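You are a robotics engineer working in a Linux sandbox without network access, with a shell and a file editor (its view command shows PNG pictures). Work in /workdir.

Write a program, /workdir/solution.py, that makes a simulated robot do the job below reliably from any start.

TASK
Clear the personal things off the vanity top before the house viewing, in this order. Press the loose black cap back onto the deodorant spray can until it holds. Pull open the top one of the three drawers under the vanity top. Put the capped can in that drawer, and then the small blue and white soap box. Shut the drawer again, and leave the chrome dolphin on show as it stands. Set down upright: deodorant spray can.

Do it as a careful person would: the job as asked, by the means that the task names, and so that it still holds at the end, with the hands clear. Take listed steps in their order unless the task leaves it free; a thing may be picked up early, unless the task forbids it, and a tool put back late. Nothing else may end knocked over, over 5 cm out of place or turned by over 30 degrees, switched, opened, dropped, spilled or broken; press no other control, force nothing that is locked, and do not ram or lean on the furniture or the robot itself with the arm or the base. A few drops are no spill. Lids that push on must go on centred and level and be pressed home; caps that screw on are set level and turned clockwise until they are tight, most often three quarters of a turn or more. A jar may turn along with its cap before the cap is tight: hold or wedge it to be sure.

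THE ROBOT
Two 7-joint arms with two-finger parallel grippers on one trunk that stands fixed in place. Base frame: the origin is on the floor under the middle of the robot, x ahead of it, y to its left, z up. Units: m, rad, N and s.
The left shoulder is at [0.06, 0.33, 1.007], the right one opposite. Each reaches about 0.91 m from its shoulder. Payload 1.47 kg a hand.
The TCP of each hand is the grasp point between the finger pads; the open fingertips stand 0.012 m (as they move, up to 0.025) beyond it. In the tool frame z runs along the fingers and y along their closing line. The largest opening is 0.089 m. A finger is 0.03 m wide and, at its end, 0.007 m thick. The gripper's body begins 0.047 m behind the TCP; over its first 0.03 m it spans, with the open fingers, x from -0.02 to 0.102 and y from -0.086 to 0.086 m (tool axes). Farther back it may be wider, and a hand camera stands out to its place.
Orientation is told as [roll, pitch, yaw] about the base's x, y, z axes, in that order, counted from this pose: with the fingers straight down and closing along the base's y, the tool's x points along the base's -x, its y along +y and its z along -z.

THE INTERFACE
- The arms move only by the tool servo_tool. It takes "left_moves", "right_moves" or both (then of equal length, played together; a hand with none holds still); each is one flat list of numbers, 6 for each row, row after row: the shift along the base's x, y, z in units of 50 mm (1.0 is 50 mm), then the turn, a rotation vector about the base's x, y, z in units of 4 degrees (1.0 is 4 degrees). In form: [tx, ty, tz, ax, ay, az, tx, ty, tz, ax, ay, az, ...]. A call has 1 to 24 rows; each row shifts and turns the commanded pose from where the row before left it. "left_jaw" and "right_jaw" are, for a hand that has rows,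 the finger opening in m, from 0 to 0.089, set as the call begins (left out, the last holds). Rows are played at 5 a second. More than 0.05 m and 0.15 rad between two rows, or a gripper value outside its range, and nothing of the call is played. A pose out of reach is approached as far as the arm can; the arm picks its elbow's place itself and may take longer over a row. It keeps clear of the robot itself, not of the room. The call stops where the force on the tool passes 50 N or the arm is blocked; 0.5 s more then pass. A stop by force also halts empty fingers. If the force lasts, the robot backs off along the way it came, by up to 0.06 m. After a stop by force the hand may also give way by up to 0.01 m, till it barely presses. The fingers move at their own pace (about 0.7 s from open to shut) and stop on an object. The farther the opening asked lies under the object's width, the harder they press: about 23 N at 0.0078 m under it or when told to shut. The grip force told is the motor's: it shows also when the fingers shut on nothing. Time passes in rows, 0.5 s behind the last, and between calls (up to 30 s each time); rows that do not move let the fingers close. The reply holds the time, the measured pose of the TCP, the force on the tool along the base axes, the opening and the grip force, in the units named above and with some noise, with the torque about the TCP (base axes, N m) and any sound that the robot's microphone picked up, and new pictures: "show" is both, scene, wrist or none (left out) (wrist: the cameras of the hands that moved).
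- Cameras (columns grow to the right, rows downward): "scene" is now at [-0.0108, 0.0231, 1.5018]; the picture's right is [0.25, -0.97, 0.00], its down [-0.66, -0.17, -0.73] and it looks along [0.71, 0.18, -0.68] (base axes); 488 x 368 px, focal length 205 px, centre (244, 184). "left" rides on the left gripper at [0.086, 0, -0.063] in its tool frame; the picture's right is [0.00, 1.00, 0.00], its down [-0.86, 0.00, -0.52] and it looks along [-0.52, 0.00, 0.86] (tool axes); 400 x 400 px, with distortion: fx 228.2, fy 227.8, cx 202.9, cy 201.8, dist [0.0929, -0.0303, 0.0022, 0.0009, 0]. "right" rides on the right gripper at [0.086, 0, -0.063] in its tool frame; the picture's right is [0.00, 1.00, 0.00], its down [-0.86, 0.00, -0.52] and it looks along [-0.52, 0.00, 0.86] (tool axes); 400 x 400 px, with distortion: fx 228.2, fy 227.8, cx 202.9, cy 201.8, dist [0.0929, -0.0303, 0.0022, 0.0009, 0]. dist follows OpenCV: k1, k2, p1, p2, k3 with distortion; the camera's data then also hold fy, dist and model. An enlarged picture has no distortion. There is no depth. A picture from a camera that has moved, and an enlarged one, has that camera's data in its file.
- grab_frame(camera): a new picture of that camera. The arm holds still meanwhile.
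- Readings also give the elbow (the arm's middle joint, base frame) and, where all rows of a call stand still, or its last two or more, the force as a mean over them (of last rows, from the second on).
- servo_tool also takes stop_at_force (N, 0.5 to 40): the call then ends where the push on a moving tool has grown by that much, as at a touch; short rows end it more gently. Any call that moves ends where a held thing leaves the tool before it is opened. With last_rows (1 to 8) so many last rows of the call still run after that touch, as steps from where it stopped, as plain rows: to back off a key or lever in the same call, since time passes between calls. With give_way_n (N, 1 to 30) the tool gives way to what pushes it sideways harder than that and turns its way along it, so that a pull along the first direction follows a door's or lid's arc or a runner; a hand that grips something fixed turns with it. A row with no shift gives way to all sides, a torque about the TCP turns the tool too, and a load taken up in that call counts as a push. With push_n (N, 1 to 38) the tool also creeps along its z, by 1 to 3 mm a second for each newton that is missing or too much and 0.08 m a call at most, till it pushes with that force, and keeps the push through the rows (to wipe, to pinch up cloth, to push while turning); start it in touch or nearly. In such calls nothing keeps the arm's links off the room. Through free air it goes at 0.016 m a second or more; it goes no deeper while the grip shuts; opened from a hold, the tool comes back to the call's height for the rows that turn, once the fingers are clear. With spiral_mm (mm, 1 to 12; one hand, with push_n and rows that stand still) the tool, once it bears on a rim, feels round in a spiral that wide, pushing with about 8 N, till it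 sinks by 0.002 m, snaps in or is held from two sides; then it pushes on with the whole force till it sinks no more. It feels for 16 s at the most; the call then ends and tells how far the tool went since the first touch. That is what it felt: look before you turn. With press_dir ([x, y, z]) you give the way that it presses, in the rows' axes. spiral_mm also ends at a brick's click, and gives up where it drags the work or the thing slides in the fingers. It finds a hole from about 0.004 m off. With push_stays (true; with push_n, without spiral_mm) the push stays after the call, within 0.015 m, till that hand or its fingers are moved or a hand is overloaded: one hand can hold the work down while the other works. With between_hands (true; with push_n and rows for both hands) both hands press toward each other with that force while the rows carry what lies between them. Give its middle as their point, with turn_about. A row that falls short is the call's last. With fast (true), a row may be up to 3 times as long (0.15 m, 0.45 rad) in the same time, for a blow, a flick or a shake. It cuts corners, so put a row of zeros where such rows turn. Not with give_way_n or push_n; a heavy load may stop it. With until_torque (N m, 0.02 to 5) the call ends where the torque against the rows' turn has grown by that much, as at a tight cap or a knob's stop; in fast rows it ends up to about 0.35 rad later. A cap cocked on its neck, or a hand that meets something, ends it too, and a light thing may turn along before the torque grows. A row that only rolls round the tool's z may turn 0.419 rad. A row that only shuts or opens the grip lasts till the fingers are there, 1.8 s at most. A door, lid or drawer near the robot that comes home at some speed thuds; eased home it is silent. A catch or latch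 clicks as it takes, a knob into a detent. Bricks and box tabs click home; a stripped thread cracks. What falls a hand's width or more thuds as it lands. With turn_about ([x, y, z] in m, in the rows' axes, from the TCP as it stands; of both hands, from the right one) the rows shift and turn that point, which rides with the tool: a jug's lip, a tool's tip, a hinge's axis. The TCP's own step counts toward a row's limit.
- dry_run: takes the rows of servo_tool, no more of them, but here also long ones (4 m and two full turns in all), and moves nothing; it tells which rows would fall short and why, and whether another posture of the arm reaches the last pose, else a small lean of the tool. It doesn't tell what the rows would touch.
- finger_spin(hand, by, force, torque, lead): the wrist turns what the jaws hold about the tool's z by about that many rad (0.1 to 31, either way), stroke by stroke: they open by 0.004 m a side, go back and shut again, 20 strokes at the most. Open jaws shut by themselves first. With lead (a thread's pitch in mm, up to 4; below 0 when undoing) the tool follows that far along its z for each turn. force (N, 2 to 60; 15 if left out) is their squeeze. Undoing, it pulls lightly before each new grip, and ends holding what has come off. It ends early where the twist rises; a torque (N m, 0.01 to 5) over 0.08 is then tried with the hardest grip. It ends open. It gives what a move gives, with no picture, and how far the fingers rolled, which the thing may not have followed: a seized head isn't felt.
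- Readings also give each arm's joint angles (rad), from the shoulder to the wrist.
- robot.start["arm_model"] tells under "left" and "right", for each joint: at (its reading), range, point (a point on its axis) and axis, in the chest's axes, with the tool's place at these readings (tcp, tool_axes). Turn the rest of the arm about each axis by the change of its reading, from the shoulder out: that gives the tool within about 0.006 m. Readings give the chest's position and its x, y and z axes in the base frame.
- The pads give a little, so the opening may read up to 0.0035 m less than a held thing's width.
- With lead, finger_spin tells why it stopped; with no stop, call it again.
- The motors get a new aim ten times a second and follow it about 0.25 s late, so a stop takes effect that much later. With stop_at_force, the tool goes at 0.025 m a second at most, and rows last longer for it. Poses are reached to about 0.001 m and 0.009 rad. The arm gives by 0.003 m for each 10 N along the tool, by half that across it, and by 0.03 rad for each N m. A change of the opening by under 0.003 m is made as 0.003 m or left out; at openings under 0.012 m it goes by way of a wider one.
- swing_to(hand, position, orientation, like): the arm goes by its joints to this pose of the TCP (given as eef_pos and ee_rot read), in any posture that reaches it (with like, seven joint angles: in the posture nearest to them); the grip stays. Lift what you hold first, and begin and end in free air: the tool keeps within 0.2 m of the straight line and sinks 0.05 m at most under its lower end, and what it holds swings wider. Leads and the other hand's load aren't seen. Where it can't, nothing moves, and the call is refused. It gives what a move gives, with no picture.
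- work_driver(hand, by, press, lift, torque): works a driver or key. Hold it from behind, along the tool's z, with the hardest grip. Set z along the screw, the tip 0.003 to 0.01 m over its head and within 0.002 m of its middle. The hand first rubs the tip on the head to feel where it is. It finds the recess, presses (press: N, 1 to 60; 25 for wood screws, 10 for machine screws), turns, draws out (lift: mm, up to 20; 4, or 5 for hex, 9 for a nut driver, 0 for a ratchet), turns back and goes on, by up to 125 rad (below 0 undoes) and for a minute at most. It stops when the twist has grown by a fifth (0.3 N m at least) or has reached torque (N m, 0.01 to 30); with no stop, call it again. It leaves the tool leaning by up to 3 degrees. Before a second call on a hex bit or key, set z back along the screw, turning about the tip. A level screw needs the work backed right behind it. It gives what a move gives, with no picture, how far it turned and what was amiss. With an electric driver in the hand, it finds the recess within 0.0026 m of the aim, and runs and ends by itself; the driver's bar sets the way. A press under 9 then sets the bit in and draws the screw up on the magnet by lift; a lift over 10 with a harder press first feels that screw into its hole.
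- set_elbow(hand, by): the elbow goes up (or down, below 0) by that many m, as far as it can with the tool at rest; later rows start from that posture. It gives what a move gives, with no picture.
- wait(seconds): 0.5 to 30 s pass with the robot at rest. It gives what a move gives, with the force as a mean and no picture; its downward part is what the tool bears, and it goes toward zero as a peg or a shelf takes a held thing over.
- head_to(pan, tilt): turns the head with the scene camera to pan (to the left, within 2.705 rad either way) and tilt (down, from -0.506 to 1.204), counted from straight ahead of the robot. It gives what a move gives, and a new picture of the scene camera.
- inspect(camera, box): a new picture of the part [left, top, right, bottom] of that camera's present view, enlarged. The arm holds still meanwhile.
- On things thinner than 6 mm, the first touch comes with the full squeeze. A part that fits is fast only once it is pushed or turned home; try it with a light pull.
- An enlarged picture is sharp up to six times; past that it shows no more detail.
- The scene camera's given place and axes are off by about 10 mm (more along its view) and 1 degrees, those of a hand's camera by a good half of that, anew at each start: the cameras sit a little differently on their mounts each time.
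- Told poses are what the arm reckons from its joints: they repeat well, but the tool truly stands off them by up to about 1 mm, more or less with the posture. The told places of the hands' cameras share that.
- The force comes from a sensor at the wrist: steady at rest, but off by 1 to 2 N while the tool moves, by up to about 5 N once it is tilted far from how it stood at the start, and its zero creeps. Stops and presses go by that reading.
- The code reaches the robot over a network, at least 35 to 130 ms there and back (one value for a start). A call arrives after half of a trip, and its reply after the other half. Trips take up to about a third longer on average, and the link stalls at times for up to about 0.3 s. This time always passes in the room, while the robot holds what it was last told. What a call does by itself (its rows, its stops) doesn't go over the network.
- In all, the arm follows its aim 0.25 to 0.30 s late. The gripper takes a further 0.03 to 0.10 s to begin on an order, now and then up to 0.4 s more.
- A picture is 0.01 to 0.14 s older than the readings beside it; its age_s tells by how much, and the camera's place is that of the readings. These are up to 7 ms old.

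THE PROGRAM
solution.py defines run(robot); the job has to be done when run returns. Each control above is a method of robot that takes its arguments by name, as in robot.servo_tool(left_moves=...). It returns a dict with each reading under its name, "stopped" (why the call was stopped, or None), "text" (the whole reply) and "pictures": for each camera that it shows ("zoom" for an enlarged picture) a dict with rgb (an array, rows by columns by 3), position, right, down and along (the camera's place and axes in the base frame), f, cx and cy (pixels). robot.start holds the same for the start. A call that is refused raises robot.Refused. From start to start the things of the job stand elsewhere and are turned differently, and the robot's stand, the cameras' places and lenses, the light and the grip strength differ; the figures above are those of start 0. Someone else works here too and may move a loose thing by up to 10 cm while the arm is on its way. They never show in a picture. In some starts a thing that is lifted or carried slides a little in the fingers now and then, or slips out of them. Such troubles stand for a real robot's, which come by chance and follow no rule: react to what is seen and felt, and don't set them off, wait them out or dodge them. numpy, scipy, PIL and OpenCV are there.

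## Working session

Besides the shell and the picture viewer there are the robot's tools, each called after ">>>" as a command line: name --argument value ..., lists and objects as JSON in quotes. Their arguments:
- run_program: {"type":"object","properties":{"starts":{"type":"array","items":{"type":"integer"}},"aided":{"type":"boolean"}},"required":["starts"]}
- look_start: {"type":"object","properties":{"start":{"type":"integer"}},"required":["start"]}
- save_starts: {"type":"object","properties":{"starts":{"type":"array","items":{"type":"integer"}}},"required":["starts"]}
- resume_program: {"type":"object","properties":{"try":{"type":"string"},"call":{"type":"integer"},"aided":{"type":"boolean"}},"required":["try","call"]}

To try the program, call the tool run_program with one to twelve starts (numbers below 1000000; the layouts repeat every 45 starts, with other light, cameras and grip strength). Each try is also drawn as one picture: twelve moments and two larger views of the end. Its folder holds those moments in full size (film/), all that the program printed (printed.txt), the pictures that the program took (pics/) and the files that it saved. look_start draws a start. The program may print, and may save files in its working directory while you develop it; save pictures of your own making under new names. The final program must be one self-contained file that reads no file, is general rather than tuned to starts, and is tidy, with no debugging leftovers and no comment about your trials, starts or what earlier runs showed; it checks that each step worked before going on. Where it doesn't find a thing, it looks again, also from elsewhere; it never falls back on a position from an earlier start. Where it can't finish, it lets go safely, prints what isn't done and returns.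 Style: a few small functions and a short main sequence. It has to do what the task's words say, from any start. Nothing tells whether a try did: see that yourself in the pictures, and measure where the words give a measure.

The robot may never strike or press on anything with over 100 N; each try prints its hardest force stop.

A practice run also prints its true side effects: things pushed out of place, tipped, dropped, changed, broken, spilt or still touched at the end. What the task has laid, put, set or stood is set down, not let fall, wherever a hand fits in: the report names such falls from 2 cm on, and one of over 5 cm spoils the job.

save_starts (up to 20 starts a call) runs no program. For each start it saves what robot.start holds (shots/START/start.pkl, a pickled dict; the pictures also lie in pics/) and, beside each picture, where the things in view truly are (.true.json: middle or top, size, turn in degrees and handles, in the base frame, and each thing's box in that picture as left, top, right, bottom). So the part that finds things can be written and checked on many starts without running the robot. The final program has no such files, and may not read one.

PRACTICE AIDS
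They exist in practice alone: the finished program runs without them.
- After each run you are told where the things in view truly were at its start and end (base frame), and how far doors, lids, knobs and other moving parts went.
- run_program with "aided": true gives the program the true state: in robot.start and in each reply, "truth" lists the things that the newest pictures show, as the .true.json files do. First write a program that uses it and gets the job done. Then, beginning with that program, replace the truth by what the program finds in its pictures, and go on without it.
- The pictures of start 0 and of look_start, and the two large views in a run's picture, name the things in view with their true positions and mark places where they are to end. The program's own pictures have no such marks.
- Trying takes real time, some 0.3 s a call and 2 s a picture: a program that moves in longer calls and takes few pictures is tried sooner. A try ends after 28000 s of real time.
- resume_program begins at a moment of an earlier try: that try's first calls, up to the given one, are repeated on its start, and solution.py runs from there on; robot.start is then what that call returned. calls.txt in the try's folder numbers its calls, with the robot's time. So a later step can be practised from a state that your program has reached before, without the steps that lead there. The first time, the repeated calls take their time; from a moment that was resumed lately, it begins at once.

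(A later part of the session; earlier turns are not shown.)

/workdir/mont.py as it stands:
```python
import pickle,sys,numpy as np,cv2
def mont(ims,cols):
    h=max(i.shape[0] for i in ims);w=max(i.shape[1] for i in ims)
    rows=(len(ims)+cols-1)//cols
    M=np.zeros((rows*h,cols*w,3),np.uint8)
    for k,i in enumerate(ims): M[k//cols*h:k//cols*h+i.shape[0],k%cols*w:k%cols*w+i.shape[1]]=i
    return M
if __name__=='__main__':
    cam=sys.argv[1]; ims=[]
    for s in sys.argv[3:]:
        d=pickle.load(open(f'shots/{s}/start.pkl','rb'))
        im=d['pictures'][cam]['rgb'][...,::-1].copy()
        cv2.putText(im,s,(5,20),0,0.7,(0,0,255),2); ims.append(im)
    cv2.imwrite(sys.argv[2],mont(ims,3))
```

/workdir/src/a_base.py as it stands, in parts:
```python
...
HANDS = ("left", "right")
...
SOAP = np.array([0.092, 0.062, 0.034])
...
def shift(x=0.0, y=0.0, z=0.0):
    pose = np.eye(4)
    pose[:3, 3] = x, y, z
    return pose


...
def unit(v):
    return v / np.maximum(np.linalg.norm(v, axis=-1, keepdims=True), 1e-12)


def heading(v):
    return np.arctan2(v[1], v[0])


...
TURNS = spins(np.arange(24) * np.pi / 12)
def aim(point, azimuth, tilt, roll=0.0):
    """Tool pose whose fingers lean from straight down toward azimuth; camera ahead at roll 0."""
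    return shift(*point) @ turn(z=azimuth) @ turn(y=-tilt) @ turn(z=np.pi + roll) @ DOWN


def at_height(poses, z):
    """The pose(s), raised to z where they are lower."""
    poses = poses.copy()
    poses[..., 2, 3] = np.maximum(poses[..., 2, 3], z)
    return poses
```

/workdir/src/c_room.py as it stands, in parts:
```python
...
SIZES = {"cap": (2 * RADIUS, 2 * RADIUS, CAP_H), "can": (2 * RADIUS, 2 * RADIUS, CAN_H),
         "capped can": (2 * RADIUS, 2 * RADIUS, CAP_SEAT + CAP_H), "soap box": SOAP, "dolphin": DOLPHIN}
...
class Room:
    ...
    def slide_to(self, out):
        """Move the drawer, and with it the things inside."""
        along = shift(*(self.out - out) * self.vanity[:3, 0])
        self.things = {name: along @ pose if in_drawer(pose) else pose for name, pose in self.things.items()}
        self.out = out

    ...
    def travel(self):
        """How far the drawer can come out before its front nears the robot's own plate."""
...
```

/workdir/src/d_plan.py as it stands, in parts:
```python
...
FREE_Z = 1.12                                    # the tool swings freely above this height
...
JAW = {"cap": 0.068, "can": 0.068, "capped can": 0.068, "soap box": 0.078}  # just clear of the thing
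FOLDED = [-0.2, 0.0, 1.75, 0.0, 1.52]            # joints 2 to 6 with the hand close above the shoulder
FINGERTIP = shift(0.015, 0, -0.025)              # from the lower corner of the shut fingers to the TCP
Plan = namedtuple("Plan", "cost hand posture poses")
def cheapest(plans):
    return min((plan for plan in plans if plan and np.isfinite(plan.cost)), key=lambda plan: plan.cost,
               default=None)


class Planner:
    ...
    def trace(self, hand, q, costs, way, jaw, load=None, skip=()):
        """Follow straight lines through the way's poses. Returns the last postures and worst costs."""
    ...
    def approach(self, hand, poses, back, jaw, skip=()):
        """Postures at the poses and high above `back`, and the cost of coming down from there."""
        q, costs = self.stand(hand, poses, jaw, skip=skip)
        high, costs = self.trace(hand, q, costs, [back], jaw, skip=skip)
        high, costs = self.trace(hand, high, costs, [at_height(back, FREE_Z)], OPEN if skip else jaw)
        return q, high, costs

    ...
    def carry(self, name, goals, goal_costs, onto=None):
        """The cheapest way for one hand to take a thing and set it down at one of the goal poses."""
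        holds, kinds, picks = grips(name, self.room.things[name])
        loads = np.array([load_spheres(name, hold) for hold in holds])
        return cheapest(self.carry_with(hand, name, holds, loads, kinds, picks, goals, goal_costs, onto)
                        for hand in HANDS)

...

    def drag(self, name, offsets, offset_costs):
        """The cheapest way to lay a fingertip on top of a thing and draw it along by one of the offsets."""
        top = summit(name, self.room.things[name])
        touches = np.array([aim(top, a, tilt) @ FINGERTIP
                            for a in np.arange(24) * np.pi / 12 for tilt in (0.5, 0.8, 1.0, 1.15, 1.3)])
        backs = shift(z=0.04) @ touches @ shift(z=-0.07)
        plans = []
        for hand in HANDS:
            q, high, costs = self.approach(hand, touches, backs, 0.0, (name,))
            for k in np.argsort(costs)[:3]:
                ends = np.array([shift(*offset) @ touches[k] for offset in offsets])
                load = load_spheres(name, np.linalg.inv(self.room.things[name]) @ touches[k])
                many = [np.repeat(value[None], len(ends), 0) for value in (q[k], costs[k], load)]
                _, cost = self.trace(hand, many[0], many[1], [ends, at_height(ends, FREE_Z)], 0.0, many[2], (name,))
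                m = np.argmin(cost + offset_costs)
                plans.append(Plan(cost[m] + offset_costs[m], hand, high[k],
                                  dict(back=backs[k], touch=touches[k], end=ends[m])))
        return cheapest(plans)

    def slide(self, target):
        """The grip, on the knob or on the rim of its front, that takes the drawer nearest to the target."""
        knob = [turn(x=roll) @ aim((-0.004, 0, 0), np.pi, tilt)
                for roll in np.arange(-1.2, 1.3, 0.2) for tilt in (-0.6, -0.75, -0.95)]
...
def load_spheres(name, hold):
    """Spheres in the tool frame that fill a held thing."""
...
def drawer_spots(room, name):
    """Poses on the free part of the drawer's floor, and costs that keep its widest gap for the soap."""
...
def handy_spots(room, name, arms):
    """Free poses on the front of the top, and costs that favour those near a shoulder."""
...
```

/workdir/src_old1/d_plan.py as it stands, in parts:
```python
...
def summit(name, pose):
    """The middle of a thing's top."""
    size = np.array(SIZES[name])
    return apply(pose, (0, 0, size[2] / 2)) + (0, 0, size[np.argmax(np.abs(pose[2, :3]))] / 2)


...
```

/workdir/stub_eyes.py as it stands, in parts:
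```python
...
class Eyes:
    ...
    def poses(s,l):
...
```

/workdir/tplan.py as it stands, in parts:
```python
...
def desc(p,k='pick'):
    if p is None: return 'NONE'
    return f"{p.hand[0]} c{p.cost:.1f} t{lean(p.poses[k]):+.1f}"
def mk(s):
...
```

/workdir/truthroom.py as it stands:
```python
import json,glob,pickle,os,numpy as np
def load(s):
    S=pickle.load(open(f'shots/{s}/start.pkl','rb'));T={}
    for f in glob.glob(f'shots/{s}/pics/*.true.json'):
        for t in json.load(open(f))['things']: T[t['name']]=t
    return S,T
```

```bash
cd /workdir && cat src/f_eyes.py src/g_job.py
```

```text
# ---------------------------------------------------------------- looking

SURE = {"cap": 0.55, "can": 0.45, "capped can": 0.56, "soap box": 0.38, "dolphin": 0.2}  # least score of a match


def around(point, span, step):
    steps = np.arange(-span, span + 1e-6, step)
    return point + grid(steps, steps, [0])


def best_match(maps, names, places):
    """The name and pose of whichever thing shows best at one of the places; the pose is None if none does."""
    found = [(*clues.best(name, places, stance), name) for clues in maps for name in names for stance in stances(name)]
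    score, pose, name = max(found, key=lambda match: match[0])
    return name, pose if score > SURE[name] else None


class Eyes:
    """Takes pictures and enters what they show into the room."""

    def __init__(self, body, room):
        self.body, self.room = body, room
        self.lenses = {hand: View(body.state["pictures"][hand]) for hand in HANDS}
        self.tools = {hand: body.pose(hand) for hand in HANDS}
        self.mounts = {hand: [] for hand in HANDS}
        self.marked = np.zeros(FLOOR_CELLS.shape[:2], bool)

    def look(self, hand, points=None):
        """A hand camera's whole view, or the part of it that holds the points, enlarged."""
        lens, tool, mounts = self.lenses[hand], self.body.pose(hand), self.mounts[hand]
        box = np.r_[0, 0, lens.size]
        if points is not None:
            if not mounts:
                self.look(hand)
            pixels = lens.project(apply(self.tools[hand] @ np.linalg.inv(tool), points))
            half = np.clip(np.ptp(pixels, axis=0).max() / 2, 34, lens.size.min() / 2)
            centre = np.clip((pixels.min(0) + pixels.max(0)) / 2, half, lens.size - half)
            box = np.r_[centre - half, centre + half]
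        picture = self.body.call("inspect", camera=hand, box=box.round().astype(int).tolist())["pictures"]["zoom"]
        if points is None and self.body.width(hand) > OPEN - 0.001:
            mounts.append(measure_mount(View(picture), tool))
        view = View(picture, moved(np.average([step for step, _ in mounts], 0, [miss ** -4 for _, miss in mounts])))
        spheres = hand_spheres(self.body.width(hand))
        view.hide(apply(tool, spheres[:, :3]), spheres[:, 3])
        return view

    def spot_vanity(self):
        """Find the vanity roughly with the head's camera."""
        places = grid(np.arange(0.2, 1.0, 0.005), np.arange(-0.8, 0.8, 0.005), [0])
        for pan, tilt in ((-0.22, 0.8), (0.3, 0.85), (-0.7, 0.85), (0.0, 1.0)):
            view = View(self.body.call("head_to", pan=pan, tilt=tilt)["pictures"]["scene"])
            self.room.vanity = find_vanity(view, places, np.arange(-1.3, 1.3, 0.03))
            if self.room.vanity is not None:
                return
        raise Failed("the drawers were not found")

    def measure_vanity(self, hand):
        room = self.room
        pose = find_vanity(self.look(hand), around(room.vanity[:3, 3], 0.08, 0.003),
                           room.ahead() + np.arange(-0.15, 0.15, 0.015))
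        if pose is None:
            raise Failed("the drawers were not made out from close by")
        room.vanity = pose

    def measure_drawer(self, hand):
        """Read off its knob how far out the nearly shut drawer is."""
        view, knob, outs = self.look(hand), self.room.vanity @ shift(z=KNOB_Z[0]), np.arange(-0.02, 0.1, 0.001)
        gold = golden(view, 0.03 * view.scale(knob[:3, 3]))
        self.room.slide_to(outs[sample(gold, view.project(apply(knob, np.outer(outs, (-1, 0, 0))))).argmax()])

    def examine(self, hand, name, pose, names):
        """Look closely where a thing seems to be; note which of the names it is and how it rests."""
        view = self.look(hand, middle(name, pose) + grid(*[(-1, 1)] * 3) * (max(SIZES[name]) / 2 + 0.015))
        for other in set(self.room.things) - set(names) - {"dolphin"} if name == "dolphin" else ():
            view.hide_thing(other, self.room.things[other])
        name, pose = best_match([Clues(view, pose[:3, 3])], names, around(foot(name, pose), 0.018, 0.003))
        if pose is not None:
            pose = refine(view, name, pose)
            self.room.note(name, which_way_up(view, pose) if name == "cap" else pose)

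    def search(self, hand, maps, places, kinds):
        """Pick out one kind of thing after another, leaving aside what the earlier ones cover."""
        for names in kinds:
            name, pose = best_match(maps, names, places)
            if pose is not None:
                self.examine(hand, name, pose, names)
            for name in set(names) & set(self.room.things):
                for clues in maps:
                    clues.view.hide_thing(name, self.room.things[name])

    def survey_top(self, hand):
        vanity, things = self.room.vanity, self.room.things
        halves = [apply(vanity, grid((0, 0.42), ys, (TOP_Z, TOP_Z + 0.04))) for ys in ((-0.58, -0.08), (-0.18, 0.29))]
        maps = [Clues(self.look(hand, corners), corners.mean(0)) for corners in halves]
        places = apply(vanity, grid(np.arange(0.012, 0.425, 0.004), np.arange(-0.58, 0.28, 0.004), [TOP_Z]))
        stowed = {name for name, pose in things.items() if in_drawer(pose)}
        self.search(hand, maps, places, [names for names in (("can", "capped can"), ("soap box",)) if not stowed & set(names)])
        self.search(hand, maps, places, [("dolphin",)] if "capped can" in things else [("cap",), ("dolphin",)])

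    def survey_drawer(self, hand, names):
        """Find the named things in the drawer, and whatever else lies on its floor."""
        room, drawer = self.room, self.room.drawer()
        view = self.look(hand, apply(drawer, grid((0.03, room.out + 0.03), (-0.21, 0.21), (FLOOR_Z, 0.78))))
        places = apply(drawer, grid(np.arange(0.07, 0.37, 0.004), np.arange(-0.16, 0.161, 0.004), [FLOOR_Z]))
        self.search(hand, [Clues(view, places.mean(0))], places, [(name,) for name in names])
        room.brushes = []
        seen, marked = find_clutter(view, drawer, room.solids())
        self.marked = np.where(seen, marked, self.marked)
        room.brushes = clutter_solids(self.marked)

    def track(self, hand, name, load=None):
        """The pose of a thing that the hand is close to; it must still be about where it was."""
        view, old = self.look(hand), self.room.things[name]
        if load:
            view.hide_thing(load.name, self.body.pose(hand) @ np.linalg.inv(load.hold))
        turns = spins([0] if name in ROUND and not lying(old) else np.arange(-0.45, 0.5, 0.09))
        score, pose = Clues(view, middle(name, old)).best(name, around(foot(name, old), 0.045, 0.003),
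                                                          turns @ resting(name, old))
        if score > 0.85 * SURE[name]:
            pose = refine(view, name, pose)
            if np.linalg.norm(foot(name, pose) - foot(name, old)) < 0.02 and np.linalg.norm(difference(old, pose)[1]) < 0.2:
                self.room.note(name, pose)
                return pose
        raise Failed(f"the {name} is no longer where it was")

    def in_hand(self, hand, load):
        return load._replace(hold=find_in_hand(self.look(hand), load.name, self.body.pose(hand), load.hold))


# ---------------------------------------------------------------- handling

Load = namedtuple("Load", "name hold")  # a held thing, and the tool's pose relative to it


class Hands:
    """Moves one hand at a time and remembers the way that it came, to back out along it."""

    def __init__(self, robot):
        self.body, self.room = Body(robot), Room()
        self.plan, self.eyes = Planner(self.body.arms, self.room), Eyes(self.body, self.room)
        self.hand, self.load, self.way_in, self.way_carried = "right", None, [], []

    def pose(self):
        return self.body.pose(self.hand)

    def move(self, goal, step=0.03, **options):
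        """A straight move; returns why it was stopped, if it was."""
        stopped = self.body.move(self.hand, goal, step, **options)
        if self.load and self.body.width(self.hand) < 0.02:
            name, self.load, self.way_in, self.way_carried = self.load.name, None, [], []
            raise Failed(f"the {name} slipped out of the fingers")
        return stopped

    def go(self, goal, step=0.03, **options):
        """A straight move that must meet nothing and arrive."""
        (self.way_carried if self.load else self.way_in).append(self.pose())
        stopped = self.move(goal, step, **options)
        if not stopped and 0.0015 < gap(self.pose(), goal) < 0.02:
            stopped = self.move(goal, step, **options)
        if stopped or gap(self.pose(), goal) > 0.006:
            raise Failed(stopped or "a move fell short")

    def lower(self, pose, above):
        """Sink from above the pose to the first touch; returns whether that came at the pose."""
        self.go(shift(z=above) @ pose, 0.01, stop_at_force=6)
        return self.move(shift(z=-0.01) @ pose, 0.003, stop_at_force=2.5) and gap(self.pose(), pose) < 0.006

    def rise(self):
        self.way_in = []
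        if self.pose()[2, 3] < FREE_Z - 0.01:
            self.move(at_height(self.pose(), FREE_Z))

    def swing(self, hand, q):
        for posture in self.plan.route(hand, self.body.joints(hand), q) if self.room.vanity is not None else [q]:
            self.body.swing(hand, posture)

    def park(self, hand):
        if self.body.joints(hand)[0] > -1.6:
            self.swing(hand, np.r_[-1.9, FOLDED, self.body.joints(hand)[6]])

    def arrive(self, plan, jaw=OPEN):
        """Bring the plan's hand to its first pose, with the other arm out of the way."""
        if plan is None:
            raise Failed("no way to reach it was found")
        self.rise()
        self.hand = plan.hand
        self.park(HANDS[plan.hand == "left"])
        self.swing(plan.hand, plan.posture)
        self.body.grip(plan.hand, jaw)
        self.go(plan.poses["back"])

    def release(self, jaw):
        self.load, self.way_in, self.way_carried = None, [], []
        self.body.grip(self.hand, jaw)

    def back_out(self):
        """Put what is held back where it came from, and raise the hand the way that it went in."""
        way_in, load = self.way_in, self.load
        if load:
            pick, *way = self.way_carried
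            for pose in way[::-1] + [shift(z=0.025) @ pick]:
                self.move(pose, 0.02)
            self.move(shift(z=-0.01) @ pick, 0.003, stop_at_force=2.5)
            self.room.note(load.name, self.pose() @ np.linalg.inv(load.hold))
            self.release(JAW[load.name])
        for pose in way_in[::-1]:
            self.move(pose, 0.02)
        self.rise()

    def take(self, name, plan):
        """Close in on a thing, looking at it on the way, grip it and lift it."""
        hold = plan and np.linalg.inv(self.room.things[name]) @ plan.poses["pick"]
        self.arrive(plan)
        pick = self.eyes.track(self.hand, name) @ hold
        self.body.grip(self.hand, JAW[name])
        self.go(pick @ shift(z=-0.06), 0.02)
        self.go(self.eyes.track(self.hand, name) @ hold, 0.01, stop_at_force=4)
        if gap(self.eyes.track(self.hand, name) @ hold, self.pose()) > 0.008:
            raise Failed(f"the {name} is not between the fingers")
        across = 2 * RADIUS if name in ROUND else np.abs(hold[:3, 1]) @ SIZES[name]
        if abs(self.body.grip(self.hand, 0.0) + 0.002 - across) > 0.007:
            self.body.grip(self.hand, JAW[name])
            raise Failed(f"the fingers did not close on the {name}")
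        self.load = Load(name, hold)
        del self.room.things[name]
        self.go(at_height(self.pose(), plan.poses["lift"][2, 3]), 0.02)

    def set_on(self, plan, find_foot, above):
        """Carry the load to the plan's goal and lower it until it stands on the point that find_foot gives."""
        for _ in range(3):
            self.go(plan.poses["near"], 0.025)
            self.load = name, hold = self.eyes.in_hand(self.hand, self.load)
            place = shift(*find_foot() - foot(name, plan.poses["place"] @ np.linalg.inv(hold))) @ plan.poses["place"]
            over = at_height(place, max(plan.poses["over"][2, 3], place[2, 3] + above))
            self.go(over, 0.02)
            if self.lower(place, above):
                return
            self.go(over, 0.02)
        raise Failed(f"the {name} did not come down where it should")

    def bring(self, name, plan):
        """Take a thing to the plan's goal and leave it there."""
        self.take(name, plan)
        self.set_on(plan, lambda: foot(name, plan.poses["goal"]), 0.025)
        leave = self.pose() @ np.linalg.inv(plan.poses["place"]) @ plan.poses["leave"]
        self.release(JAW[name])
        self.room.note(name, plan.poses["goal"])
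        self.move(leave, 0.02)
        self.move(shift(z=0.1) @ leave, 0.015)
        self.rise()

    def press(self, force, by=(0, 0, 0)):
        """Bear down with this force, standing still or drawing the hand along; then take the weight off."""
        count = max(int(np.linalg.norm(by) / 0.008), 10)
        self.body.play(self.hand, [np.r_[by, 0, 0, 0] / count] * count, push_n=force, press_dir=[0, 0, -1])
        self.body.play(self.hand, [(0, 0, force * 0.00025, 0, 0, 0)])

    def bear_on(self, name, plan, force):
        """Lay the shut fingertips on top of a thing, press on it and draw it along as planned."""
        hold = plan and np.linalg.inv(self.room.things[name]) @ plan.poses["touch"]
        self.arrive(plan)
        touch = self.eyes.track(self.hand, name) @ hold
        self.body.grip(self.hand, 0.0)
        if not self.lower(touch, 0.02):
            raise Failed(f"the fingers did not meet the {name}")
        self.press(force, difference(plan.poses["touch"], plan.poses["end"])[0])
        self.rise()

    def slide_drawer(self, target):
        """One stroke of the drawer toward the target; its last bit home goes by touch."""
        room, plan = self.room, self.plan.slide(target)
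        self.arrive(plan, 0.06)
        self.go(plan.poses["grip"], 0.01, stop_at_force=6)
        if not 0.012 < self.body.grip(self.hand, 0.0) < 0.036:
            self.body.grip(self.hand, 0.06)
            raise Failed("the fingers did not close on the drawer")
        first, stroke = self.pose(), room.pulled(plan.poses["grip"], plan.poses["end"])
        stroke = max(stroke, 0.012 - room.out)
        self.move(shift(*-stroke * room.vanity[:3, 0]) @ first, 0.01, give_way_n=5)
        if target == 0 and room.out + room.pulled(first, self.pose()) < 0.02:
            self.move(shift(*0.03 * room.vanity[:3, 0]) @ self.pose(), 0.003, stop_at_force=6)
        room.slide_to(room.out + room.pulled(first, self.pose()))
        leave = self.pose() @ np.linalg.inv(plan.poses["end"]) @ plan.poses["leave"]
        self.release(0.06)
        self.move(leave, 0.02)
        self.rise()


# ---------------------------------------------------------------- the job

class Job(Hands):
    """Each step looks first. It returns True once it sees its part done; else it does the next thing needed."""

    def survey(self, *enough):
        """Look over the top, from other sides too, until the dolphin and one set of things have been found."""
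        room = self.room
        for k, (y, swerve) in enumerate(((-0.13, 0.0), (0.0, -0.6), (-0.25, 0.6))):
            self.arrive(self.plan.view(apply(room.vanity, (0.25, y, 0.92)), 0.5, room.ahead() + swerve, 0.85))
            if k == 0:
                room.things = {name: pose for name, pose in room.things.items() if in_drawer(pose) or name == "dolphin"}
            self.eyes.survey_top(self.hand)
            missing = min((set(names) - set(room.things) for names in enough), key=len)
            if not missing and "dolphin" in room.things:
                break
        if missing:
            raise Failed("not found: " + ", ".join(missing))

    def look_in_drawer(self, names):
        """Look into the drawer, from another side too, for those of the things that aren't on the top."""
        room = self.room
        names = [name for name in names if name not in room.things or in_drawer(room.things[name])]
        point = apply(room.drawer(), (0.03 + room.out / 2, 0, FLOOR_Z))
        for tilt in (0.35, 0.65):
            self.arrive(self.plan.view(point, 0.55, room.ahead(), tilt))
            for name in names:
                room.things.pop(name, None)
            self.eyes.survey_drawer(self.hand, names)
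            names = [name for name in names if name not in room.things]
            if not names:
                return

    def look_at_drawers(self):
        self.arrive(self.plan.view(self.room.knob()[:3, 3], 0.4, self.room.ahead(), 0.75))

    def bring_near(self, name):
        """Set a thing down, or draw the soap box along, to a handier place on the top."""
        pose = self.room.things[name]
        if name == "cap" and lying(pose):
            self.arrive(cheapest(self.plan.view(middle(name, pose), 0.3, heading(way * pose[:3, 2]), 0.95) for way in (1, -1)))
            self.eyes.examine(self.hand, name, pose, [name])
        goals, costs = handy_spots(self.room, name, self.body.arms)
        plan = self.plan.carry(name, goals, costs)
        if name != "soap box" or plan and plan.cost < 4:
            self.bring(name, plan)
        else:
            self.bear_on(name, self.plan.drag(name, goals[::6, :3, 3] - pose[:3, 3], costs[::6]), 5)

    def find_drawers(self):
        for hand in HANDS:
            self.park(hand)
        self.eyes.spot_vanity()
        self.look_at_drawers()
        self.eyes.measure_vanity(self.hand)
        return True

    def cap_can(self):
        self.survey(("can", "cap"), ("capped can",))
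        things = self.room.things
        if "capped can" in things:
            if "snap" in self.body.heard:
                return True
            return self.bear_on("capped can", self.plan.drag("capped can", np.zeros((1, 3)), np.zeros(1)), 30)
        for name in ("can", "cap"):
            if not upright(things[name]):
                return self.bring_near(name)
        plan = self.plan.carry("cap", things["can"] @ shift(z=CAP_SEAT) @ TURNS, np.zeros(len(TURNS)), "can")
        if plan is None:
            return self.bring_near("can")
        self.take("cap", plan)
        self.body.heard = ""
        self.set_on(plan, lambda: apply(self.eyes.track(self.hand, "can", self.load), (0, 0, CAP_SEAT)), 0.04)
        self.press(17)
        self.release(JAW["cap"])
        self.room.note("capped can", things["can"])
        self.move(self.pose() @ shift(z=-0.07), 0.02)

    def open_drawer(self):
        if self.room.out > self.room.travel() - 0.012:
            return True
        self.slide_drawer(self.room.travel())

    def stow(self, *names):
        self.look_in_drawer(names)
        for name in names:
            pose = self.room.things.get(name)
            if pose is None or not in_drawer(pose):
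                self.survey((name,))
            elif name == "soap box" or upright(pose):
                continue
            plan = self.plan.carry(name, *drawer_spots(self.room, name))
            return self.bring(name, plan) if plan else self.bring_near(name)
        return True

    def shut_drawer(self):
        if self.room.out < 0.01:
            self.look_at_drawers()
            self.eyes.measure_drawer(self.hand)
            if self.room.out < 0.01:
                return True
        self.slide_drawer(0.0)

    def attempt(self, step, *arguments):
        """Repeat a step until it is done; after any trouble the hand first backs out."""
        troubles = []
        for _ in range(12):
            try:
                if step(*arguments):
                    return
            except (Failed, self.body.robot.Refused) as trouble:
                troubles.append(str(trouble))
                with suppress(Failed):
                    self.back_out()
                self.rise()
                if len(troubles) == 6:
                    break
        raise Failed(troubles[-1] if troubles else "it did not take")


def run(robot):
    job = Job(robot)
    steps = [("find the drawers", job.find_drawers),
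             ("cap the can", job.cap_can),
             ("open the drawer", job.open_drawer),
             ("put the can in", job.stow, "capped can"),
             ("put the soap box in", job.stow, "capped can", "soap box"),
             ("shut the drawer", job.shut_drawer)]
    for done, (_, *step) in enumerate(steps):
        try:
            job.attempt(*step)
        except Failed as trouble:
            print(f"Not done ({trouble}):", ", ".join(what for what, *_ in steps[done:]))
            break
    job.rise()
```

```bash
cd /workdir && cat dev.py mm.py tplan.py; ls runs | tail; cat runs/018_start5/notes.txt
```

```text
import pickle,glob,sys,os,time,json
exec(''.join(open(f'/workdir/src/{f}.py').read() for f in('a_base','b_arm','c_room','d_plan','e_body','f_see','f_find','f_eyes','g_job')))
from mont import mont
def logs(run,starts=None):
    for f in sorted(glob.glob(f'/workdir/runs/{run:03d}_start*/log.pkl'),key=lambda f:int(f.split('start')[1].split('/')[0])):
        s=int(f.split('start')[1].split('/')[0])
        if starts is None or s in starts: yield s,pickle.load(open(f,'rb'))
def toolpose(l):
    h=l['cam'];p=shift(*l['state'][h+'_eef_pos']);p[:3,:3]=Rotation.from_euler('xyz',l['state'][h+'_ee_rot']).as_matrix();return p@DOWN
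def mounts(L,n=4):
    M={}
    for l in L:
        h=l['cam']
        if h!='scene' and l['pic']['f']<245 and l['state'][h+'_grip_width']>.088 and len(M.setdefault(h,[]))<n:
            M[h].append(measure_mount(View(l['pic']),toolpose(l)))
    return {h:moved(np.average([m[0] for m in ms],0,[m[1]**-4 for m in ms])) for h,ms in M.items()},M
def views(runs,starts=None):
    for run in runs:
        for s,L in logs(run,starts):
            f=f'/workdir/runs/{run:03d}_start{s}/mounts.pkl'
            if not os.path.exists(f): pickle.dump(mounts(L)[0],open(f,'wb'))
            M=pickle.load(open(f,'rb'))
            for i,l in enumerate(L):
                if l['cam']=='scene' or l['cam'] in M:
                    l.update(id=f'{run}/{s}/{i}',mount=M.get(l['cam'],np.eye(4)),T={t['name']:t for t in (l['truth'] or [])[::-1]});yield l
def mkview(l):
    v=View(l['pic'],l['mount'])
    if l['cam']!='scene':
        sp=hand_spheres(l['state'][l['cam']+'_grip_width']);v.hide(apply(toolpose(l),sp[:,:3]),sp[:,3])
    return v
def views2(runs,starts=None,name=None):
    for run in runs:
        for s,L in logs(run,starts):
            for i,l in enumerate(L):
                if name is None or l['name'].startswith(name):
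                    l.update(id=f'{run}/{s}/{i}',T={t['name']:t for t in (l['truth'] or [])[::-1]});yield l
def draw(v,im,name,P,col=(0,0,255)):
    sp,E=face_camera(v,name,P[None]);px,n,ln=v.outline(E,sp[0])
    for p,a,ok in zip(px,ln,v.shows(px)):
        if a>0 and abs(p).max()<9999: cv2.circle(im,(p-.5).round().astype(int).tolist(),1,col if ok else (255,200,0),-1)
def bgr(l,txt=''):
    im=l['pic']['rgb'][...,::-1].copy();cv2.putText(im,l['id']+' '+l['name']+' '+txt,(5,15),0,.5,(0,0,255));return im
# mm.py RUN cols starts(comma) idx(comma) [scale]
import sys,pickle,cv2
from mont import mont
ims=[]
for s in sys.argv[3].split(','):
    L=pickle.load(open(f'runs/{int(sys.argv[1]):03d}_start{s}/log.pkl','rb'))
    for i in (range(len(L)) if sys.argv[4]=='all' else map(int,sys.argv[4].split(','))):
        im=L[i]['pic']['rgb'][...,::-1].copy()
        if len(sys.argv)>5: im=cv2.resize(im,None,fx=float(sys.argv[5]),fy=float(sys.argv[5]),interpolation=cv2.INTER_AREA)
        cv2.putText(im,f"{s}/{i} {L[i]['name']}",(5,15),0,0.5,(0,0,255),1); ims.append(im)
cv2.imwrite('v/a.png',mont(ims,int(sys.argv[2])))
import sys,time
exec(''.join(open(f'src/{f}.py').read() for f in('a_base','b_arm','c_room','d_plan')))
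from truthroom import *
def desc(p,k='pick'):
    if p is None: return 'NONE'
    return f"{p.hand[0]} c{p.cost:.1f} t{lean(p.poses[k]):+.1f}"
def mk(s):
    S,T=load(s);room=Room();d=T['vanity top drawer']
    room.vanity=shift(*d['handles'][0][:2])@turn(z=heading(-np.array(d['axis'])))
    room.things['cap']=room.vanity@shift(.148,-.21,TOP_Z)
    room.things['can']=shift(*T['deodorant can']['centre'][:2],TOP_Z)
    room.things['soap box']=shift(*T['soap box']['centre'][:2],TOP_Z)@turn(z=np.radians(T['soap box']['yaw']))
    D=json.load(open('dolphins.json')) if os.path.exists('dolphins.json') else {}
    if str(s) in D: room.things['dolphin']=room.vanity@shift(*D[str(s)],TOP_Z)
    room.brushes=[solid(shift(x,y,FLOOR_Z),((-.087,.087),(-.016,.016),(0,.031))) for x,y in((.204,-.042),(.293,-.126))]
    return room,Planner({h:Arm(S,h) for h in HANDS},room)
def nearer(P,n):
    room=P.room;g,c=handy_spots(room,n,P.arms);p=P.carry(n,g,c)
    if p: room.things[n]=p.poses['goal'];return ' (move '+desc(p)+')'
    if n=='soap box':
        p=P.drag(n,g[::6,:3,3]-room.things[n][:3,3],c[::6])
        if p: room.things[n]=p.poses['end']@np.linalg.inv(p.poses['touch'])@room.things[n];return ' (drag '+desc(p,'touch')+')'
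    return ' (stuck)'
def slide(P,tr):
    room=P.room;out=''
    for _ in range(3):
        if abs(room.out-tr)<.012: break
        p=P.slide(tr)
        if not p: return out+' NONE'
        room.slide_to(room.out-(p.poses['end']-p.poses['grip'])[:3,3]@room.vanity[:3,0]);out+=f" {p.hand[0]}{'K' if p.poses['grip'][2,3]<.7 else 'R'}{room.out:.2f}"
    return out
if __name__=='__main__':
  for s in [int(a) for a in sys.argv[1:]] or range(45):
    t=time.time();room,P=mk(s);out=f'{s:2d} '
    out+='v'+desc(P.view(apply(room.vanity,(.2,-.13,TOP_Z)),.5,heading(room.vanity[:3,0]),.6),'back')
    for _ in range(2):
        p=P.carry('cap',room.things['can']@shift(z=CAP_SEAT)@TURNS,np.zeros(24),'can');out+=' | cap '+desc(p)
        if p: break
        out+=nearer(P,'can')
    del room.things['cap'];room.things['capped can']=room.things.pop('can')
    tr=room.travel();out+=f' | open {tr:.3f}'+slide(P,tr)
    for n in('capped can','soap box'):
      for _ in range(2):
        p=P.carry(n,*drawer_spots(room,n));out+=f' | {n[:4]} '+desc(p)
        if p:
            room.things[n]=p.poses['goal']
            out+=f" {(np.linalg.inv(room.drawer())@room.things[n])[:2,3].round(2)}";break
        if not _: out+=nearer(P,n)
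    out+=' | shut'+slide(P,0)
    print(out,f'{time.time()-t:.0f}s',flush=True)
016_start8
016_start9
017_start0
017_start10
017_start2
017_start5
017_start7
017_start8
018_start0
018_start5
36 #4 examine can -> can [ 0.104 -0.086  0.85 ] 1.0 0.71 err [-1. -1.] tilt 0
36 #5 examine soap box -> soap box [0.115 0.13  0.85 ] 1.0 0.72 err [-2. -2.] tilt 0
36 #6 examine cap -> cap [ 0.151 -0.21   0.85 ] 1.0 0.82 
36 #7 examine dolphin -> dolphin [ 0.245 -0.295  0.85 ] 1.0 0.68 
36 carry cap ('right', 1.1, [-0.3, -0.3])
71 #8 track cap -> cap [ 0.156 -0.211  0.85 ] 1.0 0.82 err [ 1. -1.] tilt 0
75 #9 track cap -> cap [ 0.155 -0.21   0.85 ] 1.0 0.81 err [ 0. -0.] tilt 0
78 #10 track cap -> cap [ 0.156 -0.211  0.85 ] 1.0 0.73 err [ 1. -1.] tilt 0
84 #11 in hand cap [-0.3 -0.  -0.6] -0.0  err [array([-1., -0.,  0.])]
84 #12 track can -> can [ 0.107 -0.086  0.85 ] 1.0 0.68 err [ 2. -1.] tilt 0
91 lower True [-0.1  0.3  1.3]
94 heard snap
94 push 17 t: 93.9 | left_eef_pos: [-0.0777, 0.7341, 1.1485] | left_ee_rot: [-0.04, -0.057, 2.557] | left_force: [0.3, 0.3, -0.2] | left_mean force: [0.31, 0.3, -0.21] | left_torque: [-0.05, 0.05, 0.01] | left_grip_width: 0.0888 | left_finger_force: 0.1 | left_joint angles: [-1.813, -0.201, -0.07, 1.751, -0.017, 1.524, -2.47]
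97 #12 track can -> capped can [ 0.107 -0.086  0.85 ] 1.0 0 err [ 2. -1.] tilt 0
107 #15 examine capped can -> capped can [ 0.107 -0.083  0.85 ] 1.0 0.82 err [-0.  2.] tilt 0
107 #16 examine soap box -> soap box [0.117 0.134 0.85 ] 1.0 0.72 err [0. 2.] tilt 0
107 #17 examine dolphin -> dolphin [ 0.248 -0.292  0.85 ] 1.0 0.68 
107 slide 0.275 ('right', 10.7, [-0.75])
153 out 0.174
159 slide 0.275 ('left', 0.2, [-0.0])
189 out 0.2749
218 #21 examine capped can -> capped can [ 0.107 -0.083  0.85 ] 1.0 0.81 err [-0.  2.] tilt 0
218 #22 examine soap box -> soap box [0.117 0.134 0.85 ] 1.0 0.72 err [0. 2.] tilt 0
218 #23 examine dolphin -> dolphin [ 0.261 -0.293  0.85 ] 1.0 0.69 
218 carry capped can ('left', 2.0, [0.5, 0.5])
273 #24 track capped can -> capped can [ 0.107 -0.085  0.85 ] 1.0 0.95 err [-0.  0.] tilt 0
277 #25 track capped can -> capped can [ 0.107 -0.085  0.85 ] 1.0 0.89 err [-0. -0.] tilt 0
280 #26 track capped can -> capped can [ 0.107 -0.087  0.85 ] 1.0 0.55 err [-0. -2.] tilt 0
287 #27 in hand capped can [-14.9  -0.   28.8] -0.0  err [array([ -0.,   0., -27.])]
302 lower False [ -0.2   0.3 -10. ]
307 #28 in hand capped can [  3.4   0.  -11. ] -0.0  err [array([  3.,   0., -16.])]
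322 lower False [ 0.   0.3 -9.4]
327 #29 in hand capped can [-7.7 -0.  14.1] -0.0  err [array([  2.,   1., -31.])]
341 lower False [  0.1   0.6 -10.4]
344 FAILED the capped can did not come down where it should
380 #29 in_hand -> capped can [ 0.108 -0.084  0.813] 1.0 0 err [264.  20.] tilt 0
405 #33 examine capped can -> capped can [ 0.108 -0.084  0.85 ] 1.0 0.83 err [-1.  2.] tilt 0
405 #34 examine soap box -> soap box [0.117 0.134 0.85 ] 1.0 0.73 err [-0.  2.] tilt 0
405 #35 examine dolphin -> dolphin [ 0.26  -0.292  0.85 ] 1.0 0.67 
405 carry capped can ('left', 2.0, [0.5, 0.5])
458 #36 track capped can -> capped can [ 0.108 -0.085  0.85 ] 1.0 0.95 err [-1.  1.] tilt 0
462 #37 track capped can -> capped can [ 0.108 -0.086  0.85 ] 1.0 0.89 err [-0.  0.] tilt 0
465 #38 track capped can -> capped can [ 0.108 -0.088  0.85 ] 1.0 0.61 err [-1. -2.] tilt 0
472 #39 in hand capped can [-29.6   0.   53.5] -0.0  err [array([  1.,  -0., -54.])]
485 lower False [-0.   0.1 -9.7]
490 #40 in hand capped can [ 4.9 -0.  -5. ] -0.0  err [array([ -1.,  -0., -48.])]
503 lower False [  1.1   0.2 -10.2]
507 #41 in hand capped can [-4.7 -0.   7. ] -0.0  err [array([  0.,   0., -57.])]
520 lower False [ 0.   0.2 -9.5]
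523 FAILED the capped can did not come down where it should
557 #41 in_hand -> capped can [ 0.108 -0.086  0.787] 1.0 0 err [264.  17.] tilt 0
619 #46 examine capped can -> capped can [ 0.108 -0.084  0.85 ] 1.0 0.82 err [-1.  2.] tilt 0
619 #47 examine soap box -> soap box [0.117 0.134 0.85 ] 1.0 0.72 err [0. 2.] tilt 0
619 #48 examine dolphin -> dolphin [ 0.248 -0.292  0.85 ] 1.0 0.68 
619 carry capped can ('left', 1.8, [0.5, 0.5])
671 #49 track capped can -> capped can [ 0.108 -0.085  0.85 ] 1.0 0.95 err [-1.  1.] tilt 0
675 #50 track capped can -> capped can [ 0.108 -0.086  0.85 ] 1.0 0.89 err [-0.  0.] tilt 0
678 #51 track capped can -> capped can [ 0.108 -0.087  0.85 ] 1.0 0.57 err [-0. -1.] tilt 0
686 #52 in hand capped can [-19.7  -0.   37.2] -0.0  err [array([  0.,  -0., -36.])]
700 lower False [ 0.3 -0.3 -8.8]
704 #53 in hand capped can [-10.5   0.   21. ] -0.0  err [array([ -1.,   0., -60.])]
717 lower False [ -0.    0.7 -10.1]
721 #54 in hand capped can [ 1.9  0.  -3. ] -0.0  err [array([ -0.,   0., -56.])]
734 lower False [ -0.9  -0.  -10.3]
737 FAILED the capped can did not come down where it should
771 #54 in_hand -> capped can [ 0.106 -0.087  0.787] 1.0 0 err [262.  18.] tilt 0
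833 #59 examine capped can -> capped can [ 0.106 -0.084  0.85 ] 1.0 0.82 err [-1.  2.] tilt 0
833 #60 examine soap box -> soap box [0.117 0.134 0.85 ] 1.0 0.73 err [-0.  2.] tilt 0
833 #61 examine dolphin -> dolphin [ 0.246 -0.291  0.85 ] 1.0 0.68 
833 carry capped can ('left', 2.0, [0.5, 0.5])
890 #62 track capped can -> capped can [ 0.107 -0.085  0.85 ] 1.0 0.96 err [-0.  1.] tilt 0
893 #63 track capped can -> capped can [ 0.107 -0.086  0.85 ] 1.0 0.89 err [-0. -0.] tilt 0
897 #64 track capped can -> capped can [ 0.107 -0.088  0.85 ] 1.0 0.61 err [-0. -2.] tilt 0
904 #65 in hand capped can [-19.2  -0.   32.2] -0.0  err [array([  1.,   0., -32.])]
918 lower False [-0.3 -0.1 -9.8]
922 #66 in hand capped can [-7.8 -0.  13.9] -0.0  err [array([  2.,   0., -47.])]
936 lower False [ -0.1  -0.2 -10.3]
940 #67 in hand capped can [-4.3  0.  12. ] -0.0  err [array([ -0.,  -0., -61.])]
953 lower False [ -0.5  -0.1 -10.3]
956 FAILED the capped can did not come down where it should
990 #67 in_hand -> capped can [ 0.106 -0.086  0.784] 1.0 0 err [261.  17.] tilt 1
1056 #72 examine capped can -> capped can [ 0.106 -0.083  0.85 ] 1.0 0.82 err [-0.  3.] tilt 0
1056 #73 examine soap box -> soap box [0.117 0.134 0.85 ] 1.0 0.72 err [0. 2.] tilt 0
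1056 #74 examine dolphin -> dolphin [ 0.26  -0.292  0.85 ] 1.0 0.67 
1056 carry capped can ('left', 2.2, [0.5, 0.5])
1108 #75 track capped can -> capped can [ 0.106 -0.085  0.85 ] 1.0 0.95 err [0. 1.] tilt 0
1112 #76 track capped can -> capped can [ 0.106 -0.085  0.85 ] 1.0 0.89 err [0. 1.] tilt 0
1116 #77 track capped can -> capped can [ 0.106 -0.087  0.85 ] 1.0 0.61 err [ 0. -1.] tilt 0
1123 #78 in hand capped can [-10.7  -0.   16.2] -0.0  err [array([  2.,  -0., -13.])]
1138 lower False [ -0.5   0.2 -10.4]
1143 #79 in hand capped can [-0.7  0.   1.3] -0.0  err [array([  3.,   0., -15.])]
1158 lower False [  0.4   0.  -10.4]
1163 #80 in hand capped can [-1.6 -0.   1.4] -0.0  err [array([  3.,   0., -16.])]
1178 lower False [-0.1 -0.  -9.5]
1182 FAILED the capped can did not come down where it should
1218 #80 in_hand -> capped can [ 0.107 -0.083  0.827] 1.0 0 err [263.  20.] tilt 0
1242 #84 examine capped can -> capped can [ 0.107 -0.084  0.85 ] 1.0 0.82 err [-0.  2.] tilt 0
1242 #85 examine soap box -> soap box [0.117 0.134 0.85 ] 1.0 0.72 err [0. 2.] tilt 0
1242 #86 examine dolphin -> dolphin [ 0.246 -0.291  0.85 ] 1.0 0.66 
1242 carry capped can ('left', 2.0, [0.5, 0.5])
1295 #87 track capped can -> capped can [ 0.107 -0.085  0.85 ] 1.0 0.96 err [-0.  1.] tilt 0
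1299 #88 track capped can -> capped can [ 0.107 -0.086  0.85 ] 1.0 0.89 err [-0.  0.] tilt 0
1302 #89 track capped can -> capped can [ 0.107 -0.088  0.85 ] 1.0 0.58 err [-0. -2.] tilt 0
1310 #90 in hand capped can [-10.1   0.   13.7] -0.0  err [array([  2.,  -0., -11.])]
1325 lower False [ 0.1  0.2 -9.8]
1330 #91 in hand capped can [-7.3 -0.  18.4] -0.0  err [array([  0.,   0., -30.])]
1344 lower False [  0.2   0.9 -11.1]
1349 #92 in hand capped can [-2.9  0.   9.4] -0.0  err [array([ -1.,  -1., -40.])]
1362 lower False [  1.2   0.3 -10.1]
1366 FAILED the capped can did not come down where it should
1402 #92 in_hand -> capped can [ 0.107 -0.088  0.804] 1.0 0 err [263.  15.] tilt 0
1408 FAILED the capped can did not come down where it should
```

```bash
cd /workdir && cp -r src src_old2 && python - <<'P'
import re
def sub(f,a,b):
    s=open(f).read(); assert s.count(a)==1,(f,a,s.count(a)); open(f,'w').write(s.replace(a,b))
def between(f,a,b,new):
    s=open(f).read(); i=s.index(a); j=s.index(b,i); open(f,'w').write(s[:i]+new+s[j:])
between('src/d_plan.py','    def drag(','    def slide(','''    def drag(self, name, offsets, offset_costs):
        """The cheapest way to hook the fingers over a box's far edge and draw it back by one of the offsets."""
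        pose, ways = self.room.things[name], TURNS[:, :3, 0]
        edges = summit(name, pose) + ways * (np.abs(ways @ pose[:3, :3]) @ SIZES[name] / 2 + 0.004)[:, None]
        hooks = np.array([aim(edge, heading(way), tilt) @ shift(z=0.01 / np.cos(tilt)) @ FINGERTIP
                          for edge, way in zip(edges, ways) for tilt in (0.4, 0.7, 0.9, 1.05, 1.2)])
        backs = shift(z=0.04) @ hooks @ shift(z=-0.07)
        askew = np.arccos((unit(offsets) @ unit(-hooks[:, :3, 2] * (1, 1, 0)).T).T.clip(-1, 1))
        loads = np.array([load_spheres(name, np.linalg.inv(pose) @ hook) for hook in hooks])
        plans = []
        for hand in HANDS:
            q, high, costs = self.approach(hand, hooks, backs, RAKE, (name,))
            costs = costs[:, None] + offset_costs + np.where(askew < 0.4, 5 * askew ** 2, np.inf)
            i, j = np.unravel_index(np.argsort(costs, None)[:60], costs.shape)
            ends = np.array([shift(*offset) for offset in offsets[j]]) @ hooks[i]
            q, cost = self.trace(hand, q[i], 0 * j + np.where(np.isfinite(costs[i, j]), 0, np.inf), [ends], RAKE, loads[i], (name,))
            cost = self.trace(hand, q, cost, [at_height(ends, FREE_Z)], RAKE, skip=(name,))[1] + costs[i, j]
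            k = np.argmin(cost)
            plans.append(Plan(cost[k], hand, high[i[k]], dict(back=backs[i[k]], hook=hooks[i[k]], end=ends[k])))
        return cheapest(plans)

''')
sub('src/d_plan.py','FOLDED = [','RAKE = 0.035                                     # opening of the fingers when they hook a box\nFOLDED = [')
s=open('tplan.py').read()
s=s.replace("p=P.drag(n,g[::6,:3,3]-room.things[n][:3,3],c[::6])","p=P.drag(n,g[::6,:3,3]-room.things[n][:3,3],c[::6])").replace("'touch'","'hook'")
open('tplan.py','w').write(s)
P
cat > tsoap.py <<'P'
from tplan import *
for s in [int(a) for a in sys.argv[1:]] or range(45):
    room,P=mk(s);n='soap box';V=np.linalg.inv(room.vanity)@room.things[n]
    del room.things['cap'],room.things['can'];room.slide_to(room.travel())
    if V[0,3]<.25 and not sys.argv[1:]: continue
    g,c=handy_spots(room,n,P.arms);p=P.carry(n,g,c);t=time.time();d=P.drag(n,g[::6,:3,3]-room.things[n][:3,3],c[::6])
    print(s,V[:2,3].round(3),round(np.degrees(heading(V[:3,0]))),'far',round(V[0,3]+abs(V[0,:3])@SOAP/2,3),'direct',desc(P.carry(n,*drawer_spots(room,n))),'| move',desc(p),'| drag',desc(d,'hook'),d and (np.linalg.inv(room.vanity)[:3,:3]@(d.poses['end']-d.poses['hook'])[:3,3]).round(2),flush=True)
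P
export OMP_NUM_THREADS=1 OPENBLAS_NUM_THREADS=1; time python tsoap.py; ls runs/017_start0
```

```text
2 [0.293 0.01 ] -134 far 0.347 direct NONE | move NONE | drag NONE None
3 [0.325 0.02 ] 88 far 0.358 direct NONE | move NONE | drag NONE None
7 [ 0.257 -0.108] 163 far 0.31 direct r c3.1 t+0.7 | move r c3.2 t+0.9 | drag r c2.6 t+1.0 [-0.19 -0.19  0.  ]
8 [0.259 0.014] 71 far 0.303 direct l c2.0 t+0.5 | move l c2.1 t+0.5 | drag l c1.2 t+0.7 [-0.19  0.05  0.  ]
12 [0.298 0.103] 179 far 0.345 direct l c1.6 t+0.5 | move l c2.3 t+0.5 | drag l c1.2 t+0.9 [-0.23  0.08  0.  ]
14 [0.284 0.053] -98 far 0.321 direct NONE | move r c1.9 t+0.2 | drag r c1.1 t+0.7 [-0.21  0.01  0.  ]
15 [ 0.273 -0.027] 134 far 0.327 direct l c2.2 t+0.5 | move l c2.2 t+0.7 | drag l c1.2 t+1.0 [-0.2   0.21  0.  ]
17 [0.308 0.   ] -54 far 0.36 direct l c3.1 t+0.7 | move l c2.4 t+0.9 | drag l c1.5 t+1.0 [-0.24  0.18  0.  ]
22 [0.354 0.035] 50 far 0.407 direct NONE | move NONE | drag NONE None
25 [0.306 0.059] 117 far 0.355 direct NONE | move NONE | drag NONE None
26 [0.306 0.113] 87 far 0.339 direct NONE | move NONE | drag l c2.4 t+1.0 [-0.24  0.07  0.  ]
27 [0.259 0.047] 65 far 0.307 direct NONE | move NONE | drag NONE None
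28 [0.313 0.147] 168 far 0.364 direct NONE | move r c2.0 t+0.5 | drag r c1.1 t+0.9 [-0.24 -0.03  0.  ]
30 [ 0.345 -0.098] 176 far 0.393 direct r c2.7 t+0.7 | move r c2.2 t+0.7 | drag r c2.4 t+1.0 [-0.27 -0.02  0.  ]
31 [0.345 0.111] -150 far 0.4 direct l c3.5 t+0.9 | move l c2.6 t+0.9 | drag NONE None
33 [ 0.261 -0.058] 55 far 0.313 direct r c3.4 t+0.9 | move r c3.4 t+0.9 | drag l c3.0 t+1.0 [-0.19  0.18  0.  ]
44 [ 0.276 -0.168] -51 far 0.33 direct r c1.6 t+0.2 | move r c2.0 t+0.2 | drag r c1.1 t+0.4 [-0.21  0.23  0.  ]
calls.txt
film
film.png
log.pkl
mounts.pkl
pics
printed.txt
solution.py
real	0m32.238s
user	0m31.027s
sys	0m0.637s
```

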